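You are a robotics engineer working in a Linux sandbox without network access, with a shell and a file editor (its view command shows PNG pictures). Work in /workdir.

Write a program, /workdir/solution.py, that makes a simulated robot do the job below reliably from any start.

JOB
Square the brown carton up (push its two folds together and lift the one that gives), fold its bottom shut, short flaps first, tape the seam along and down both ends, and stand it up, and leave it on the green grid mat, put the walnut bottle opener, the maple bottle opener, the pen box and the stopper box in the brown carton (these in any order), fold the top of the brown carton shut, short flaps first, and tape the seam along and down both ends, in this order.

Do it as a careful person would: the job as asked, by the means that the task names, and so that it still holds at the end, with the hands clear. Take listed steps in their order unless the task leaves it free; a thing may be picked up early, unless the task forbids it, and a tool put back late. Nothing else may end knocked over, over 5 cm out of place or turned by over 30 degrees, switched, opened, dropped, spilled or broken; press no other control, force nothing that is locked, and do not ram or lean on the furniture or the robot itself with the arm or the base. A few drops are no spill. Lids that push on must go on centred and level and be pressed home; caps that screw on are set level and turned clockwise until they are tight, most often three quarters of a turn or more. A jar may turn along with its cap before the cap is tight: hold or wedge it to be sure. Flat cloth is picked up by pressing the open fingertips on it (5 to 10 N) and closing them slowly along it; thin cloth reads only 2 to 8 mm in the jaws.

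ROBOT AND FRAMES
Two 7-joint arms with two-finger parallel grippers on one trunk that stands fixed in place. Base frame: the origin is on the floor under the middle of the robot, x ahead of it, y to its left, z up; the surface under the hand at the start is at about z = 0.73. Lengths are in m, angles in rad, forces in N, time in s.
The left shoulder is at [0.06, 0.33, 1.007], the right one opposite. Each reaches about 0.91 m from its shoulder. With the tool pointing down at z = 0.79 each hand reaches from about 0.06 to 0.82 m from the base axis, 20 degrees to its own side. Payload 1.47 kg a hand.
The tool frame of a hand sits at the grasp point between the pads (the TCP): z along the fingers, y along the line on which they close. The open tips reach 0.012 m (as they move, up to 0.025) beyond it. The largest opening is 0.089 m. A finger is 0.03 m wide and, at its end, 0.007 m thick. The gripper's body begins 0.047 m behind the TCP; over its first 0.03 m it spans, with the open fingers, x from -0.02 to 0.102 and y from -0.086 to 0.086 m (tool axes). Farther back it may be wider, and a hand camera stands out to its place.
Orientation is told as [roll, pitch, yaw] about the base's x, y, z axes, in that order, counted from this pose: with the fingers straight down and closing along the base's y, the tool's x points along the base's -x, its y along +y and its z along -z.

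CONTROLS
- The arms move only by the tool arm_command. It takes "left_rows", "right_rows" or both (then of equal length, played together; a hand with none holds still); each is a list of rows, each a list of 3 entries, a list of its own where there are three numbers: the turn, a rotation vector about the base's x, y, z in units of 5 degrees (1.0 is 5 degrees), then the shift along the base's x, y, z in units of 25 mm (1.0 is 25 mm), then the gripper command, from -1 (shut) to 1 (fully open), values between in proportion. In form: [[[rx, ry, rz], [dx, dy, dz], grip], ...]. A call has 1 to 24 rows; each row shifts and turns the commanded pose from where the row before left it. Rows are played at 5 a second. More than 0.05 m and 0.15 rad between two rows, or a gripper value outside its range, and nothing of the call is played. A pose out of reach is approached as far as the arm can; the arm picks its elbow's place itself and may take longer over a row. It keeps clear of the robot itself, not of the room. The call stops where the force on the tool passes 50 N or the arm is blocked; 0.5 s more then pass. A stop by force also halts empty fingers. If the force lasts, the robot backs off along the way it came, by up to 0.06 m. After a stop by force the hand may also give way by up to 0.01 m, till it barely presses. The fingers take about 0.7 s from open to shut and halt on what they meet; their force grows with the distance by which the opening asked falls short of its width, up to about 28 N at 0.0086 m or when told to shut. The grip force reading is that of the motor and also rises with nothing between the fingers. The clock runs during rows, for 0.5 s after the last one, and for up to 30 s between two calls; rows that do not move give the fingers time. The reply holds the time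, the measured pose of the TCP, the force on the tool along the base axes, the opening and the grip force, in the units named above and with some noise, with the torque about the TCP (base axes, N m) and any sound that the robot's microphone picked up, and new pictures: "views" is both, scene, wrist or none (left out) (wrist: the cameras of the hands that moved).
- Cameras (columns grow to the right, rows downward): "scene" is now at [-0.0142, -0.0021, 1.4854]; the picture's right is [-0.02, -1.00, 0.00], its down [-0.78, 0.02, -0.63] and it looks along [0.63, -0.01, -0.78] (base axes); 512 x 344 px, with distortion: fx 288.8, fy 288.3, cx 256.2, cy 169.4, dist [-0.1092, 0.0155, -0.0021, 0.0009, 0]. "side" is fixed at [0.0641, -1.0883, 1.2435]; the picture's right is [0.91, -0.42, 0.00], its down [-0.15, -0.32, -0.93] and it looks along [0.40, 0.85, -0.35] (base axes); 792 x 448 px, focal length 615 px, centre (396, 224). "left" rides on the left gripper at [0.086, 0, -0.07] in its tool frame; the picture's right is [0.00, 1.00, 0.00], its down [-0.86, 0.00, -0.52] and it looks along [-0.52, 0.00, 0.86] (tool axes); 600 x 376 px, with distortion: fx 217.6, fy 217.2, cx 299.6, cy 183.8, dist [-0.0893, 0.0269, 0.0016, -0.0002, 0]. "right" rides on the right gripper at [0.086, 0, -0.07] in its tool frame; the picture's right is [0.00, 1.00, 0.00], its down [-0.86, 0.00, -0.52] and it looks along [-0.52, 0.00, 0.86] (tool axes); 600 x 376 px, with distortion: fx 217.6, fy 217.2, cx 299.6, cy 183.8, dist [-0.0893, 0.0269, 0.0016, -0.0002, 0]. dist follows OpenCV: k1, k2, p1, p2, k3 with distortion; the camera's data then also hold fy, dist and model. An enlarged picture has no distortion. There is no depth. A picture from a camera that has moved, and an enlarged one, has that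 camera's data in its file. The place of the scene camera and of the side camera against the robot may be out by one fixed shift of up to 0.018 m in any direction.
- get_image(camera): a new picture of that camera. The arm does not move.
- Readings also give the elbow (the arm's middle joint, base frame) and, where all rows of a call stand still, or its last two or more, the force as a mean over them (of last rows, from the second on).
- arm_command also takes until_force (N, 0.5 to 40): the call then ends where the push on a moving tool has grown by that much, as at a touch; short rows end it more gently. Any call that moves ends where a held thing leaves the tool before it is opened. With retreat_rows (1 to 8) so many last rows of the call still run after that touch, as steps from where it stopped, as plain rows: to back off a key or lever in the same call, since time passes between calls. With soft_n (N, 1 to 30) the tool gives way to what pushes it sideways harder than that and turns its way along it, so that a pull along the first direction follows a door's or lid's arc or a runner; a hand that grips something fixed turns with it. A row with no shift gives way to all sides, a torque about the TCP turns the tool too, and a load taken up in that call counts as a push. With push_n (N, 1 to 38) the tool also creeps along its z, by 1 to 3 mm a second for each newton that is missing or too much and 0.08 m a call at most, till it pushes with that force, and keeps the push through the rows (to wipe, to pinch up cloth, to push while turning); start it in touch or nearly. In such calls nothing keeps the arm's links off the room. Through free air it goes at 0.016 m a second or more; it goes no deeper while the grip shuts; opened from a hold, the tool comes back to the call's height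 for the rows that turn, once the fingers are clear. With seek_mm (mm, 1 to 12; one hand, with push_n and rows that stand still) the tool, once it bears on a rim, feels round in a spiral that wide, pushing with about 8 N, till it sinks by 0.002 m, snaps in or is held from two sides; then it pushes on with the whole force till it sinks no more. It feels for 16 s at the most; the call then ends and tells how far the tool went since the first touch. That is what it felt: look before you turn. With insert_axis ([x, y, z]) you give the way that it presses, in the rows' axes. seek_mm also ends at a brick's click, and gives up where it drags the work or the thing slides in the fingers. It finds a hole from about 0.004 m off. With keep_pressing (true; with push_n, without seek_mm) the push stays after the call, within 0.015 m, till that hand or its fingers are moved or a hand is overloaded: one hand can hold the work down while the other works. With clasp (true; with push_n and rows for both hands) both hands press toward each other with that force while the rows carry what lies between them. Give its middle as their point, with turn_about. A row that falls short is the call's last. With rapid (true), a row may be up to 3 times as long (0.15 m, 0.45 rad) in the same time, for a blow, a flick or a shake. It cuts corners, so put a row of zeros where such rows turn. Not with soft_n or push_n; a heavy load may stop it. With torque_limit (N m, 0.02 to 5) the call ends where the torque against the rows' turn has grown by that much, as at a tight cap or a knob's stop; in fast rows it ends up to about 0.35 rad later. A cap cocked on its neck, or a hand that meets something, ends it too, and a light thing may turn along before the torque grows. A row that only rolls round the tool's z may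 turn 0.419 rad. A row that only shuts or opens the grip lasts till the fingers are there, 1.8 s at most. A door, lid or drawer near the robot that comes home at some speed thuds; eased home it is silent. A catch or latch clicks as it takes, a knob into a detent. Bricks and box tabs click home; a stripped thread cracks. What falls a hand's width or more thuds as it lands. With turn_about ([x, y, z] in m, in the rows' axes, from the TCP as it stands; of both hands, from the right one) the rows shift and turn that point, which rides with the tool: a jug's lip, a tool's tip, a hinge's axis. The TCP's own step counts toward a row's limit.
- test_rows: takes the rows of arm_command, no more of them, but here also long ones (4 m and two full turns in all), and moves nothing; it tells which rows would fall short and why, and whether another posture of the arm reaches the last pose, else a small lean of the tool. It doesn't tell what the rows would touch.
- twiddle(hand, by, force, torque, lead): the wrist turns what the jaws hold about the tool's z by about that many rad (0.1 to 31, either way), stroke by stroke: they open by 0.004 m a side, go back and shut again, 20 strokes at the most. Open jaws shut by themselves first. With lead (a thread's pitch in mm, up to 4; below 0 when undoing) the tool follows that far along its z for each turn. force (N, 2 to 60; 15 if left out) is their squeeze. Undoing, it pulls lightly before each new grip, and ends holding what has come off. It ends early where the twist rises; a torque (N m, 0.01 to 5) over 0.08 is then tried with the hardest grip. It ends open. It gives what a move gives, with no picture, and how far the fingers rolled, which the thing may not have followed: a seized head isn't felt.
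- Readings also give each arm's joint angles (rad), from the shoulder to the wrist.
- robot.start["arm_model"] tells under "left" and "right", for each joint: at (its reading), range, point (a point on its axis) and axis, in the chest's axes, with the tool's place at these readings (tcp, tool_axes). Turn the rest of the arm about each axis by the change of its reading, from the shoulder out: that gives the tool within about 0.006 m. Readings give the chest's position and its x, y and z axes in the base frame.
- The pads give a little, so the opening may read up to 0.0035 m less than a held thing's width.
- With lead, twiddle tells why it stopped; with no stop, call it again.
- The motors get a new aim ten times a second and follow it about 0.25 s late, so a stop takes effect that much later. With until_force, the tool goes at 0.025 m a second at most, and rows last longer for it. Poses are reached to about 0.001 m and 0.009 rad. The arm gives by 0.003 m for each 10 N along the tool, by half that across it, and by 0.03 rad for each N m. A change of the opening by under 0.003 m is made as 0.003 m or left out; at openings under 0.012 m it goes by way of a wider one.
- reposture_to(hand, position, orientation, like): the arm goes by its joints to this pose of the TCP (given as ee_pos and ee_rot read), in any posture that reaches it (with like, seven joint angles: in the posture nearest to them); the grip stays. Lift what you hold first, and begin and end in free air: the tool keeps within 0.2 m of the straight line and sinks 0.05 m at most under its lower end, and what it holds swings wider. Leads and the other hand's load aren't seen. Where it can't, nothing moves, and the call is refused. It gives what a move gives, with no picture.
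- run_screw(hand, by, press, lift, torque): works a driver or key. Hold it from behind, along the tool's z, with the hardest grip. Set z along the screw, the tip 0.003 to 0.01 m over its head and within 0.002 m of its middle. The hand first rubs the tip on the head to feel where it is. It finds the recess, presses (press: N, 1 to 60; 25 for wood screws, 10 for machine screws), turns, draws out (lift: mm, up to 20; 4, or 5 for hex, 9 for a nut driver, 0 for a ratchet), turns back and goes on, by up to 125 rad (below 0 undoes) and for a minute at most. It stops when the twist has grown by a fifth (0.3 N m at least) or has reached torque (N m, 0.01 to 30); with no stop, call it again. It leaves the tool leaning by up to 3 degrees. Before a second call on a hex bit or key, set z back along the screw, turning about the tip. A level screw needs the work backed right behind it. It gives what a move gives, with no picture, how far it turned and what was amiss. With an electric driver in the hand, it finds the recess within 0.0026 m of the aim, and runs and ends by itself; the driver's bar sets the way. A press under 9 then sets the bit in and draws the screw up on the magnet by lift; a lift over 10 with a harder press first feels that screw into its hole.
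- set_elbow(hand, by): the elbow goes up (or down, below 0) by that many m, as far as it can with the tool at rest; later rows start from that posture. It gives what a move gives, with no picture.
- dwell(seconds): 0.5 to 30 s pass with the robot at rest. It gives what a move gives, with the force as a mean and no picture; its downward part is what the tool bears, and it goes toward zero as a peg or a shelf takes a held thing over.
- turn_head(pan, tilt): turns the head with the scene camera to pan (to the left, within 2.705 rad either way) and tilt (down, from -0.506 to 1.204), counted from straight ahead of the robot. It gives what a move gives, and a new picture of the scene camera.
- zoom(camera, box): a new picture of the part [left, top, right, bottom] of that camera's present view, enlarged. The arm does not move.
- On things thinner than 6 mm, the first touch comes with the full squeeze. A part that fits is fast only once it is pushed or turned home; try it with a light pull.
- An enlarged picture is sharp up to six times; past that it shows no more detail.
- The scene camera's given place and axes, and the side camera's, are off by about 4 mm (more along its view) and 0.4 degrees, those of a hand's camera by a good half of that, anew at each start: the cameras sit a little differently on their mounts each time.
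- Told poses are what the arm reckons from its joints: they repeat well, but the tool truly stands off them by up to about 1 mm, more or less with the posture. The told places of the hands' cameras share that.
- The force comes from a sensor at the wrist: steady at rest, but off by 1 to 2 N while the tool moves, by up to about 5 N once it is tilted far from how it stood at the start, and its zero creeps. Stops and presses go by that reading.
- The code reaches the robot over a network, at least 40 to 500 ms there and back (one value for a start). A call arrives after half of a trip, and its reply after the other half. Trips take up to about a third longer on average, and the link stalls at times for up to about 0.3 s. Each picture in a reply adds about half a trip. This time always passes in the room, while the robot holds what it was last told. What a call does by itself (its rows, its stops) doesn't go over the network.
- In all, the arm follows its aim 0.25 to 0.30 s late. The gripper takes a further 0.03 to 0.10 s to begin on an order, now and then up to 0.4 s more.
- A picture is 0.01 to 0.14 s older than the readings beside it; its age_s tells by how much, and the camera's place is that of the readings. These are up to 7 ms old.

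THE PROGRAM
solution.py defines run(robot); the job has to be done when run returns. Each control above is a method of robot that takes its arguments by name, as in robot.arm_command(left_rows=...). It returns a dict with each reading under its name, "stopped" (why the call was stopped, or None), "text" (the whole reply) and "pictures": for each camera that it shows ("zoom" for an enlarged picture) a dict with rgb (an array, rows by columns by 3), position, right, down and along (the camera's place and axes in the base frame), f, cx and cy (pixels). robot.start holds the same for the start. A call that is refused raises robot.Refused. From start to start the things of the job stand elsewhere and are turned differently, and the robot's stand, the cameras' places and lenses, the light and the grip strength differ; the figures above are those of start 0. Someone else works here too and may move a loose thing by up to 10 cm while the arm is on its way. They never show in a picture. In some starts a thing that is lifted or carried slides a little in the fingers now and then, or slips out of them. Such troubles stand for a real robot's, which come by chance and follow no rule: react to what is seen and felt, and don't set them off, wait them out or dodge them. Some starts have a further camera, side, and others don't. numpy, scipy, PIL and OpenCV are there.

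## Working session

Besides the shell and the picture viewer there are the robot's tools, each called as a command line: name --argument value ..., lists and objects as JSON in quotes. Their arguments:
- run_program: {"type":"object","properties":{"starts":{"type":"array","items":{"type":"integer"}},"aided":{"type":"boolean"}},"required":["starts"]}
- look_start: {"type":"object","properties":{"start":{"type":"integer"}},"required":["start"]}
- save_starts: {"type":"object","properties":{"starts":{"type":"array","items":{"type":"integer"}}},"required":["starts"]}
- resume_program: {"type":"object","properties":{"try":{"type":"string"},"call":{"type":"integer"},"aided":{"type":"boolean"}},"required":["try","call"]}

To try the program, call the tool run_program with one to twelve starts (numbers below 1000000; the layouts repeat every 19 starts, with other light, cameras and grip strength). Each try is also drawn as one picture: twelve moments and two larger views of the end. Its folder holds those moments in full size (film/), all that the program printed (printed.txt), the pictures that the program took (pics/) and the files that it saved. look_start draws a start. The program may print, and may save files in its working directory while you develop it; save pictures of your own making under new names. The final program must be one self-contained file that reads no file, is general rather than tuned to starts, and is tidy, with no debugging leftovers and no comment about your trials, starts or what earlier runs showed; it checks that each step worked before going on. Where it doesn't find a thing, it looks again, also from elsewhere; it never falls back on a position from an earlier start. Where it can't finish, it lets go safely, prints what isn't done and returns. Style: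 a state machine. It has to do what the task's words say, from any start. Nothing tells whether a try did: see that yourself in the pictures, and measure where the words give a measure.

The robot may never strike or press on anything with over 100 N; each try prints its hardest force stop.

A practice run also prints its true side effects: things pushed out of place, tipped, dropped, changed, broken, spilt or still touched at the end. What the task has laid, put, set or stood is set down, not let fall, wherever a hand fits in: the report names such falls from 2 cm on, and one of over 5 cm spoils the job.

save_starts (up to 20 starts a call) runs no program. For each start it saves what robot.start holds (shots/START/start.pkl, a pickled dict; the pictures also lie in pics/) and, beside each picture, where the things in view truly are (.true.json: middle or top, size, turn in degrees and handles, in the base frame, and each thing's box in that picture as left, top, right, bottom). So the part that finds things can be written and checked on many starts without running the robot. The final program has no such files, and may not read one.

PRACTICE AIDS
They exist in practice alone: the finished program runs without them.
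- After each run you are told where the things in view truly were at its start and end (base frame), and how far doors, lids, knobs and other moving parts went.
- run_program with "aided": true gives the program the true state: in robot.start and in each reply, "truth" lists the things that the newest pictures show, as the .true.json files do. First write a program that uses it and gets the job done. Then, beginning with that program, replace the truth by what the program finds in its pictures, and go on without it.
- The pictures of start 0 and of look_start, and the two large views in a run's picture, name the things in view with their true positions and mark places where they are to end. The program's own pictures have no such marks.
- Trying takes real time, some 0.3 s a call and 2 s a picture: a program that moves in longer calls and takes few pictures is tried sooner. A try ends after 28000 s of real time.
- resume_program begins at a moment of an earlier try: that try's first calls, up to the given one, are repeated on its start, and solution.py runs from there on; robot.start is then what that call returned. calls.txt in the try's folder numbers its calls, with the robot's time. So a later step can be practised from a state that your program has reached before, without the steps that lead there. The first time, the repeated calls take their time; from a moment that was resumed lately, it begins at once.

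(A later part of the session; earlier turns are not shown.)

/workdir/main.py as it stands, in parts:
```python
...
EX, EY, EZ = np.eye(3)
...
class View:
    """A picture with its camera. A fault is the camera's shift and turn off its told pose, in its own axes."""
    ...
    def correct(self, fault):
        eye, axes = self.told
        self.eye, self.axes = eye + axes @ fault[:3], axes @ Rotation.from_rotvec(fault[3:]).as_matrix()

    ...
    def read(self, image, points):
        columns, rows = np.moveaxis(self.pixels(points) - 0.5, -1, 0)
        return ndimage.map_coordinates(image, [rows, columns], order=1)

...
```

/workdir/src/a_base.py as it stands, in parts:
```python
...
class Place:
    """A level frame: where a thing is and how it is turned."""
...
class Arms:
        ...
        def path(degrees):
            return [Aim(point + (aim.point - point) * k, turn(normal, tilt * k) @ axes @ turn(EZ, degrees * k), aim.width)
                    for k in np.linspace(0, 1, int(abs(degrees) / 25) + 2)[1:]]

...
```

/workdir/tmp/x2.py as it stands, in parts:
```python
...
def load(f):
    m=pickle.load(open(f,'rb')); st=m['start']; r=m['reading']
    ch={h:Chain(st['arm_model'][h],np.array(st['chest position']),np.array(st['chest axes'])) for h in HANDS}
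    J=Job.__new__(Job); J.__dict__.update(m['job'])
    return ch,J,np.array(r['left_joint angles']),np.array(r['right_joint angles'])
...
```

View /workdir/runs/069_start113/film.png

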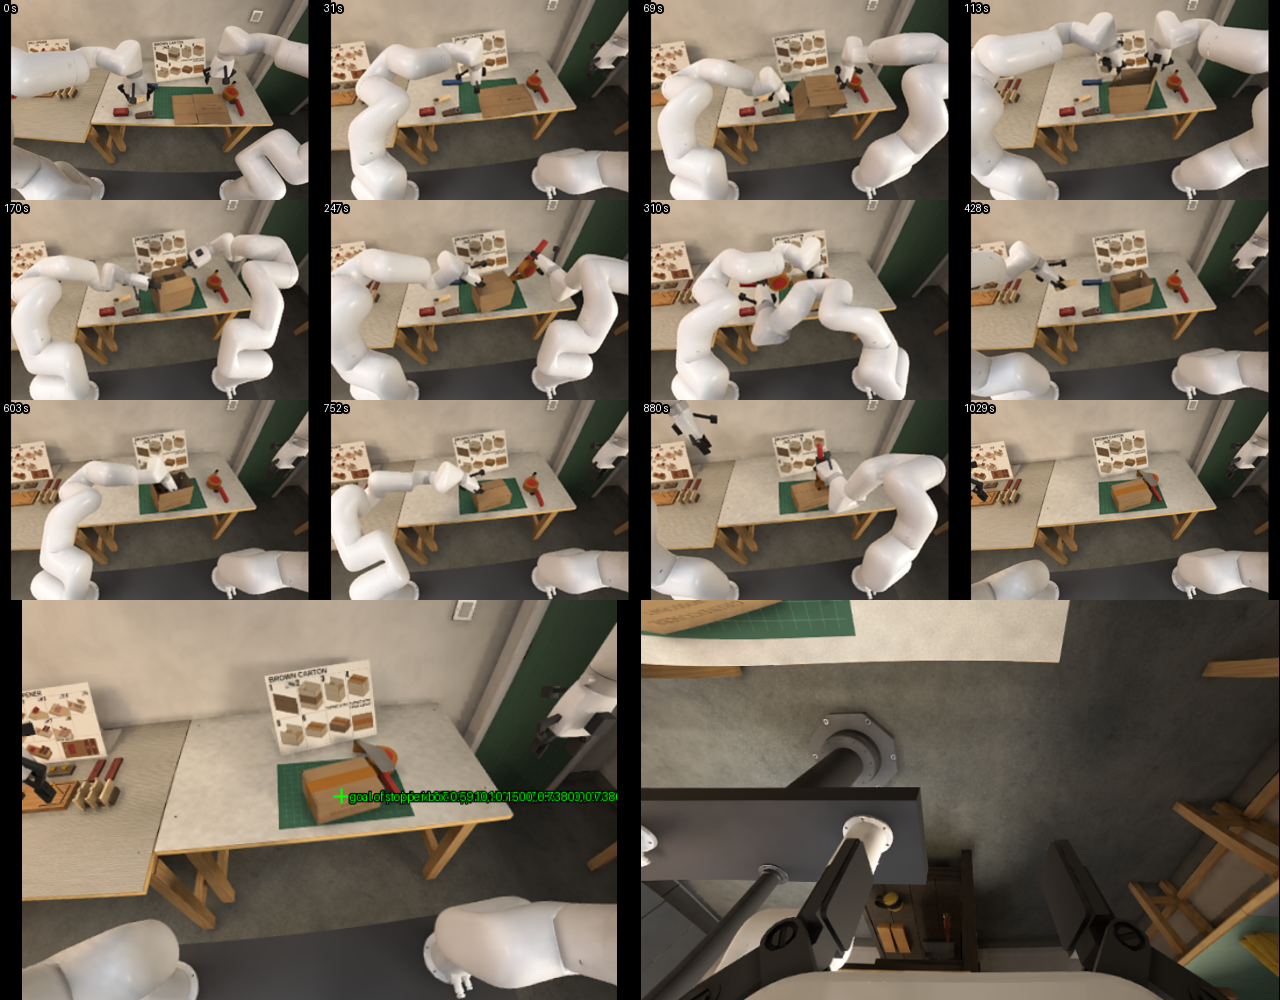

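```bash
cd /workdir && cat tools/pp.py | head -30; ls runs/069_start113 | grep -E "^(v|s)(39|4)"; python3 - <<'E'
import pickle,glob,sys
sys.path.insert(0,'/workdir')
from dev import *
d=pickle.load(open(sorted(glob.glob('/workdir/runs/069_start113/v4*_tape.pkl'))[0],'rb'))
print(d['truth']['red tape gun'])
import cv2
ims=[v['picture']['rgb'] for v in d['views']]
print([i.shape for i in ims])
H=450
cv2.imwrite('/workdir/tmp/m.png',np.hstack([cv2.resize(i,(int(i.shape[1]*H/i.shape[0]),H)) for i in (ims[0],ims[2])])[...,::-1])
E
```

```text
"""montage of the raw views in some pkl files: pp.py width cols files"""
import sys,pickle; sys.path.insert(0,'/workdir')
import dev,numpy as np,cv2
W,C=int(sys.argv[1]),int(sys.argv[2]); ims=[]
for f in sys.argv[3:]:
    f,_,k=f.partition(':'); V=pickle.load(open(f,'rb'))['views']
    for v in (V if not k else [V[int(k)]]):
        im=v['picture']['rgb']; s=min(W/im.shape[1],W*0.66/im.shape[0]); im=cv2.resize(im,None,fx=s,fy=s,interpolation=cv2.INTER_AREA if s<1 else cv2.INTER_CUBIC)
        t=np.zeros((int(W*0.66)+1,W+1,3),np.uint8); t[:im.shape[0],:im.shape[1]]=im; cv2.putText(t,f.split('/')[-2][4:]+' '+f.split('/')[-1][:-4]+' '+v['camera'][0],(4,14),0,0.45,(255,255,0),1); ims.append(t)
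ims+=[ims[0]*0]*(-len(ims)%C)
cv2.imwrite('/workdir/tmp/m.png',np.vstack([np.hstack(ims[i:i+C]) for i in range(0,len(ims),C)])[...,::-1])
s394_leave_seam.json
s394_leave_seam.png
s404_review_gun.json
s404_review_gun.png
s412_review_gun.json
s412_review_gun.png
s420_review_gun.json
s420_review_gun.png
s428_review_gun.json
s428_review_gun.png
s436_review_gun.json
s436_review_gun.png
v404_tape.pkl
v412_tape.pkl
v420_tape.pkl
v428_tape.pkl
v436_tape.pkl
{'name': 'red tape gun', 'centre': [0.695, -0.33, 0.757], 'size': [0.307, 0.125, 0.058], 'yaw': 13.0, 'tilt': 176, 'foot_top_z': [0.717, 0.798], 'handles': [[0.6, -0.334, 0.751]]}
[(346, 512, 3), (346, 512, 3), (376, 600, 3)]
```

View /workdir/tmp/m.png

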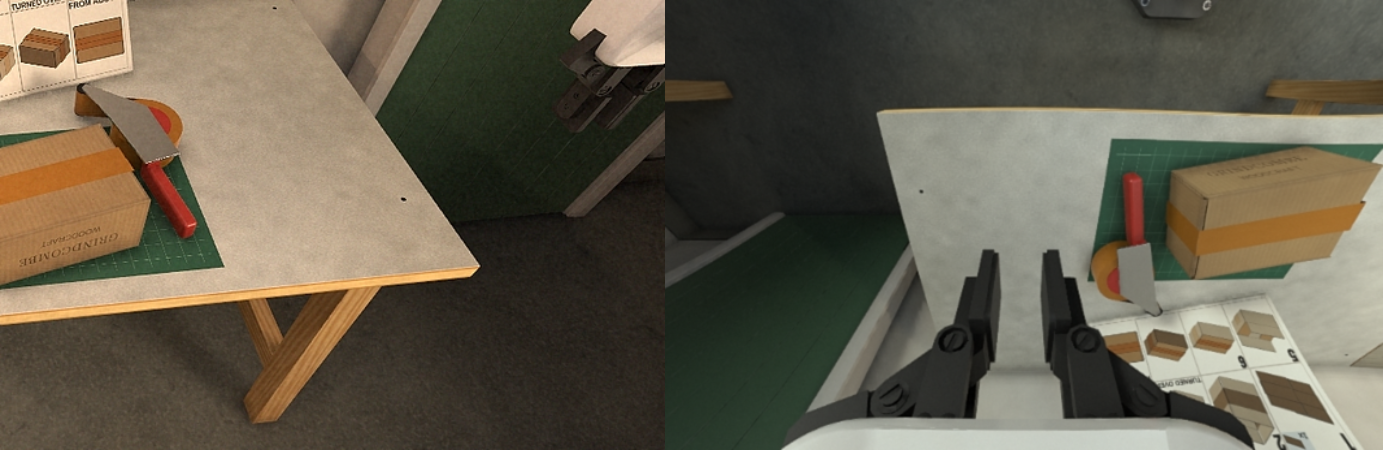

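```bash
cd /workdir && D=runs/069_start109 W=240 tools/lg | sed -n '/^24[0-9] /,/^25[0-9] /p' | head -16; echo; D=runs/069_start107 W=200 tools/lg | sed -n '/^28[0-9] /,/^30[0-9] /p' | grep -v back_off | head -24; grep "see pen" runs/069_start107/log.txt;  echo; D=runs/069_start115 W=240 tools/lg | sed -n '/^17[0-9] /,/^18[0-9] /p' | head -16; python3 tools/pp.py 420 3 runs/069_start109/p2[67]*_inside.pkl runs/069_start107/v29[08]_pen.pkl runs/069_start107/v297_pen.pkl 2>&1 | tail -1; ls runs/069_start107 | grep pen; ls runs/069_start109 | grep -E "inside|^s2"
```

```text
240 pick:1558 t594 L[0.444 0.074 0.961] F[-0.2 -0.3 -1.0] w42  [wal in [11, 0, 28]]
== stow
241 stow:1599 t597 L[0.522 0.181 0.98] F[-0.1 -0.2 -0.9] w42 q[-0.0 -0.1 0.2 2.2 0.6 0.9 -1.6] e[0.09 0.32 1.3] 
   see standing carton scene 1 q1.00 [90, -1, -1, -1, 1] err [ 0.6 -0.7] -0.0 sh90
243 stow:1613 t601 L[0.558 -0.168 0.985] F[0.1 -0.1 -0.9] w41  [wal in [13, 0, 33]]
244 stow:1615 t605 L[0.558 -0.167 0.901] F[0.1 -0.6 0.8] w0  [map at [547, -189, 758] y130 t91] [wal in [-32, -15, 127]] stopped in row 12 (left hand): the held thing left the tool; the commanded pose is now the
245 stow:1621 t607 L[0.559 -0.167 0.985] F[-0.2 -0.4 -0.2] w0  [wal at [579, -189, 773] y-136 t50]
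!! stow: the walnut bottle opener slipped out of the left hand
== review_goods
247 back_off:884 t610 L[0.559 -0.167 0.985] F[0.0 -0.2 0.0] w20 
248 back_off:888 t611 L[0.553 -0.147 1.039] F[-0.3 -0.2 0.1] w20 
249 back_off:889 t613 L[0.36 0.52 1.12] F[-0.4 -0.3 0.5] w20 q[-0.4 -0.4 -0.1 2.0 -0.0 1.5 -0.5] e[-0.0 0.31 1.3] 
252 seek:113 t620 L[0.451 0.05 1.06] F[0.0 0.0 0.1] w20 q[0.4 0.0 0.2 1.8 -0.0 1.4 -2.5] e[0.1 0.3 1.3] 

280 pick:1545 t672 L[0.568 0.125 0.962] F[0.6 -0.3 0.0] w52 q[-0.0 0.2 0.3 1.9 0.4 1.0 -1.6] e[0.17 0.32 1.28] 
281 pick:1546 t674 L[0.605 0.116 0.87] F[0.4 -0.1 0.1] w62 
   see pen box left 1 q0.87 [] err [0.1 0.7] -0.4 sh90
283 pick:1552 t676 L[0.604 0.091 0.817] F[0.5 -0.2 0.0] w62 
284 pick:1553 t679 L[0.604 0.066 0.762] F[0.5 -0.3 0.2] w62  [pen at [676, 10, 743] y180 t0]
285 pick:1554 t682 L[0.604 0.066 0.762] F[0.6 -0.3 -0.1] w0 
!! pick: the left hand did not get hold of the pen box
== review_goods
   see pen box scene 1 q0.72 [] err [ 1.4 20. ] -0.7 sh90
== review_carton
   see standing carton scene 1 q1.00 [90, -2, -1, -1, 1] err [1.  0.9] -0.3 sh90
== pick
295 pick:1545 t698 L[0.642 0.099 0.962] F[0.4 -0.3 0.1] w40 q[-0.1 0.5 0.4 1.5 0.3 1.1 -1.4] e[0.24 0.32 1.24] 
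296 pick:1546 t700 L[0.679 0.092 0.87] F[0.3 -0.2 0.0] w62 
   see pen box left 1 q0.72 [] err [0.3 0.2] -0.6 sh90
!! pick: the pen box has been moved
== review_goods
   see pen box scene 1 q0.97 [] err [1.4 0.4] -0.3 sh90
   see pen box left 1 q0.87 [] err [0.1 0.7] -0.4 sh90
   see pen box scene 1 q0.72 [] err [ 1.4 20. ] -0.7 sh90
   see pen box left 1 q0.72 [] err [0.3 0.2] -0.6 sh90
   see pen box scene 1 q0.72 [] err [ 1.4 20. ] -0.7 sh90
   see pen box left 1 q0.72 [] err [-0.   0.1] -0.5 sh90
   see pen box scene 1 q0.72 [] err [ 1.6 20. ] -0.8 sh90
   see pen box left 1 q0.72 [] err [0.1 0.5] -0.5 sh90
   see pen box scene 1 q0.72 [] err [ 1.4 20.1] -0.7 sh90
   see pen box left 1 q0.72 [] err [0.1 0.2] -0.5 sh90
   see pen box scene 1 q0.72 [] err [ 1.5 20. ] -0.7 sh90
   see pen box left 1 q0.72 [] err [0.3 0.4] -0.6 sh90

170 pick:1552 t392 L[0.488 0.197 0.815] F[-0.2 -0.3 -0.4] w70 
171 pick:1553 t395 L[0.499 0.221 0.76] F[0.1 0.1 -0.3] w70 
172 pick:1554 t397 L[0.499 0.221 0.76] F[0.1 0.3 -0.2] w47 
173 pick:1558 t399 L[0.441 0.192 0.961] F[0.0 0.1 -1.2] w47  [map in [10, 1, 26]]
== stow
174 stow:1599 t404 L[0.518 0.179 0.98] F[0.1 0.4 -1.5] w47 q[-0.0 -0.1 0.2 2.2 0.6 0.9 -1.6] e[0.08 0.32 1.3] 
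   see standing carton scene 1 q0.97 [90, 0, -1, 0, 1] err [-0.8 -0.5] -0.2 sh90
176 stow:1613 t407 L[0.553 -0.169 0.985] F[0.5 0.1 -1.5] w47 
177 stow:1615 t413 L[0.548 -0.17 0.861] F[0.3 0.5 -1.5] w47 bb90 fb90 lb89? lw89? rb89 c[0.622, -0.131, 0.78] y-75.0 t90 stopped in row 18 (left hand): the force on the tool changed by as much as was asked; the 
178 stow:1621 t416 L[0.553 -0.168 0.985] F[0.1 0.2 -1.4] w47 
!! stow: the maple bottle opener met something on its way into the carton
== review_goods
180 review_goods:931 t417 L[0.553 -0.168 0.981] F[0.4 0.0 -1.2] w47 
m036_upend.pkl
v015_pen.pkl
v282_pen.pkl
v290_pen.pkl
v297_pen.pkl
v302_pen.pkl
v309_pen.pkl
v314_pen.pkl
v321_pen.pkl
v326_pen.pkl
v333_pen.pkl
v338_pen.pkl
v345_pen.pkl
p213_inside.pkl
p232_inside.pkl
p278_inside.pkl
s245_stow.json
s245_stow.png
s254_review_goods.json
s254_review_goods.png
```

```bash
cd /workdir && python3 tools/pp.py 430 3 runs/069_start109/p232_inside.pkl runs/069_start109/p278_inside.pkl runs/069_start109/v255_walnut.pkl:0 runs/069_start107/v290_pen.pkl runs/069_start107/v297_pen.pkl  runs/069_start109/v259_standing.pkl 2>&1 | tail -1; ls runs/069_start109 | grep -E "^v2[45]"; D=runs/069_start109 W=260 tools/lg | grep -E "^27[0-9] " | head; grep -E "^17[5-8] " -A0 runs/069_start115/calls.txt | cut -c1-200
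```

```text
FileNotFoundError: [Errno 2] No such file or directory: 'runs/069_start109/v255_walnut.pkl'
v242_standing.pkl
v254_walnut.pkl
v259_standing.pkl
270 stow:1615 t661 L[0.546 -0.166 0.845] F[-0.4 -0.3 -0.7] w39 
271 set_down:1574 t662 L[0.546 -0.166 0.845] F[-0.5 -0.2 -0.7] w39 
272 set_down:1575 t664 L[0.546 -0.165 0.838] F[-0.3 -0.5 -0.9] w39  [map at [543, -188, 758] y-158 t94] [wal at [579, -188, 748] y-154 t0] stopped in row 5 (left hand): the force on the tool changed by as much as was asked; the c
273 set_down:1574 t665 L[0.546 -0.165 0.838] F[-0.4 -0.4 -0.8] w39 
274 set_down:1575 t668 L[0.546 -0.165 0.814] F[-0.3 -0.3 0.3] w39  stopped in row 11 (left hand): the force on the tool changed by as much as was asked; the 
275 set_down:1580 t670 L[0.546 -0.165 0.814] F[1.3 -0.6 -0.1] w48 bb90 fb90 lb89 lw89? rb89 c[0.626, -0.13, 0.78] y-77.0 t90 [pen at [544, -176, 793] y-160 t6]
276 stow:1618 t672 L[0.546 -0.16 0.825] F[-0.2 -0.4 0.4] w48 
277 stow:1621 t675 L[0.558 -0.162 0.985] F[0.4 -0.2 0.2] w48 
279 stow:1624 t679 L[0.524 0.181 0.981] F[-0.4 -0.8 0.0] w48 
175 403.9 s zoom
176 407.1 s arm_command
177 413.1 s arm_command
178 415.5 s arm_command
```

```bash
cd /workdir && python3 tools/pp.py 430 3 runs/069_start109/p232_inside.pkl runs/069_start109/p278_inside.pkl runs/069_start109/v259_standing.pkl runs/069_start107/v290_pen.pkl runs/069_start107/v297_pen.pkl runs/069_start109/v254_walnut.pkl:2 2>&1 | tail -1; D=runs/069_start109 W=300 tools/lg | grep -E "slipped" -B3 | head -5;  D=runs/069_start115 W=400 tools/lg | grep -E "^177 "; D=runs/069_start115 W=200 tools/lg | grep -E "^19[5-9] |^20[0-2] "
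```

```text
182 pick:1553 t462 L[0.507 0.184 0.761] F[0.0 0.0 0.2] w70 
183 pick:1554 t464 L[0.507 0.184 0.761] F[-0.1 0.3 0.2] w47 
184 pick:1558 t466 L[0.458 0.199 0.897] F[-0.3 0.0 0.1] w7  [map in [-61, -18, 133]] stopped in row 7 (left hand): the held thing left the tool; the commanded pose is now the 
!! pick: the maple bottle opener slipped out of the left hand
--
177 stow:1615 t413 L[0.548 -0.17 0.861] F[0.3 0.5 -1.5] w47 bb90 fb90 lb89? lw89? rb89 c[0.622, -0.131, 0.78] y-75.0 t90 stopped in row 18 (left hand): the force on the tool changed by as much as was asked; the 
196 stow:1613 t450 L[0.552 -0.17 0.984] F[0.0 0.1 -1.3] w47 
197 stow:1615 t458 L[0.538 -0.173 0.8] F[0.1 0.2 -1.4] w47 bb90 fb90 lb89 lw89? rb89 c[0.616, -0.13, 0.78] y-74.0 t90
198 set_down:1574 t459 L[0.538 -0.173 0.801] F[0.1 0.3 -1.2] w47 
199 set_down:1575 t462 L[0.538 -0.173 0.771] F[0.2 0.4 -0.4] w47 bb90 fb90 lb89 lw89? rb89 c[0.615, -0.13, 0.78] y-74.0 t90 stopped in row 12 (left hand): the force on the tool changed by as much as w
200 set_down:1580 t464 L[0.538 -0.173 0.771] F[0.3 0.5 -0.5] w56 bb90 fb90 lb89 lw89? rb89 c[0.612, -0.13, 0.78] y-74.0 t90 [map at [539, -193, 748] y19 t3]
201 stow:1618 t465 L[0.538 -0.167 0.781] F[0.8 0.5 -0.8] w56 bb90 fb90 lb89 lw89? rb89 c[0.614, -0.129, 0.78] y-74.0 t90
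202 stow:1621 t468 L[0.553 -0.168 0.984] F[0.4 0.6 -0.4] w56 bb90? fb90 lb89? lw89 rb89 c[0.618, -0.129, 0.78] y-75.0 t90 [map at [543, -190, 748] y18 t3]
```

View /workdir/tmp/m.png

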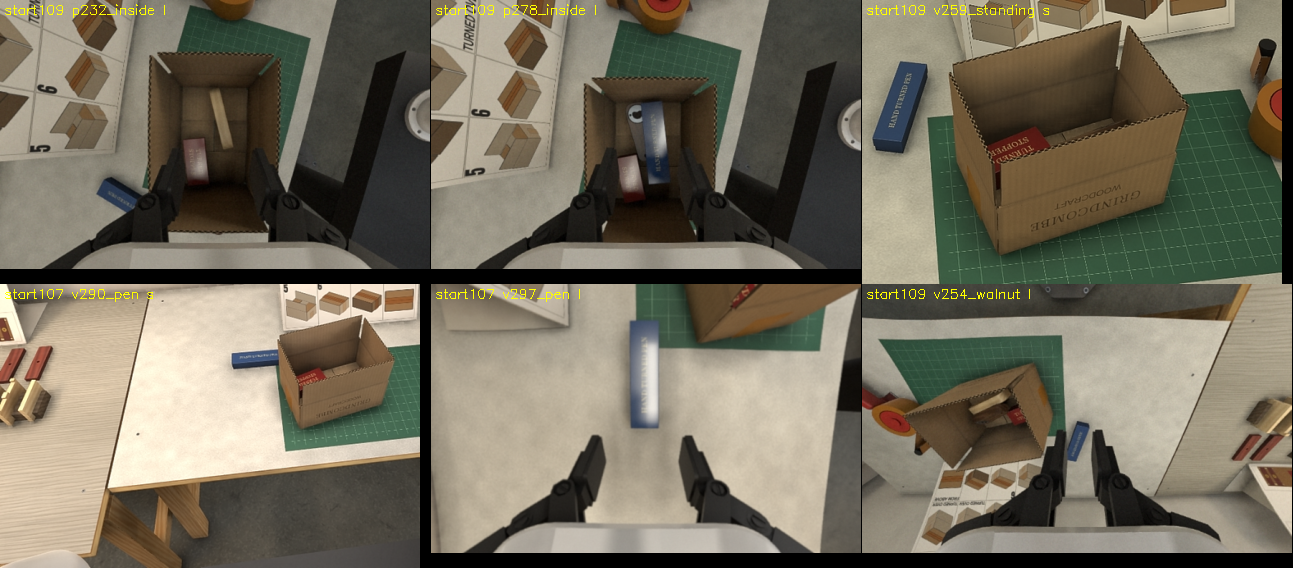

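```bash
cd /workdir && cat > tmp/g1.py <<'E'
import pickle,glob,sys
sys.path.insert(0,'/workdir')
from dev import *
import cv2
d=pickle.load(open('/workdir/runs/069_start113/v404_tape.pkl','rb')); t=d['truth']['red tape gun']
P=Place(*t['centre'],t['yaw']); out=[]
for k in (0,2):
    r=d['views'][k]; v=View(r['camera'],r['picture'],r['balls'],r['white']); v.correct(r['fault'])
    X,Y=np.meshgrid(np.arange(-0.18,0.18,0.0006),np.arange(0.1,-0.1,-0.0006))
    pts=P.point+X[...,None]*P.ex-Y[...,None]*P.ey+0.027*EZ
    im=np.dstack([v.read(c.astype(np.float32),pts) for c in cv2.split(r['picture']['rgb'])]).astype(np.uint8).copy()
    for x in np.arange(-0.15,0.16,0.05): u=int((x+0.18)/0.0006); cv2.line(im,(u,0),(u,8),(255,255,0),1); cv2.putText(im,'%.2f'%x,(u-14,20),0,0.35,(255,255,0))
    for y in np.arange(-0.075,0.08,0.025): u=int((0.1-y)/0.0006); cv2.line(im,(0,u),(8,u),(255,255,0),1); cv2.putText(im,'%.3f'%y,(10,u+3),0,0.35,(255,255,0))
    cv2.circle(im,(int((0.036+0.18)/0.0006),int((0.1-0.009)/0.0006)),90,(0,255,255),1)
    out.append(im)
cv2.imwrite('/workdir/tmp/m.png',np.hstack(out)[...,::-1])
E
python3 tmp/g1.py
```

```text
(no output)
```

View /workdir/tmp/m.png

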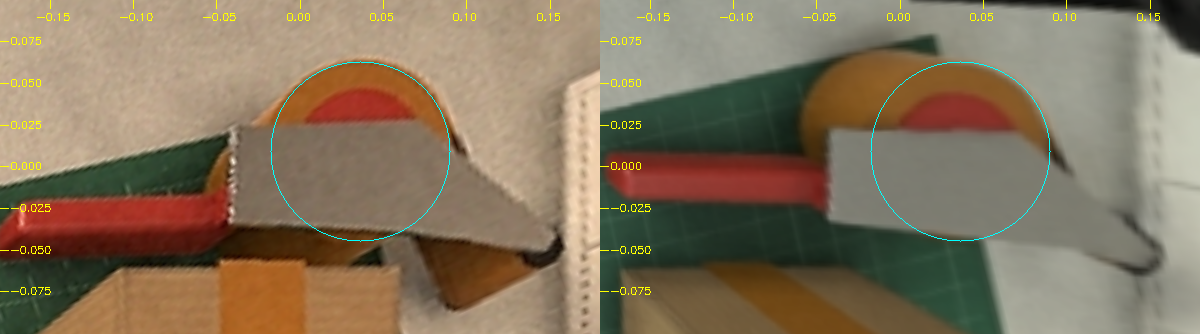

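```bash
cd /workdir && ls && wc -l src/*.py
```

```text
__pycache__
dev.py
exp_flip.py
exp_overfold.py
exp_short.py
exp_sq.py
exp_square.py
lib.py
main.py
pics
runs
shots
solution.py
src
start0
tapelib.py
tmp
tools
  386 src/a_base.py
  118 src/b_things.py
  319 src/c_eyes.py
  816 src/d_job.py
 1639 total
```

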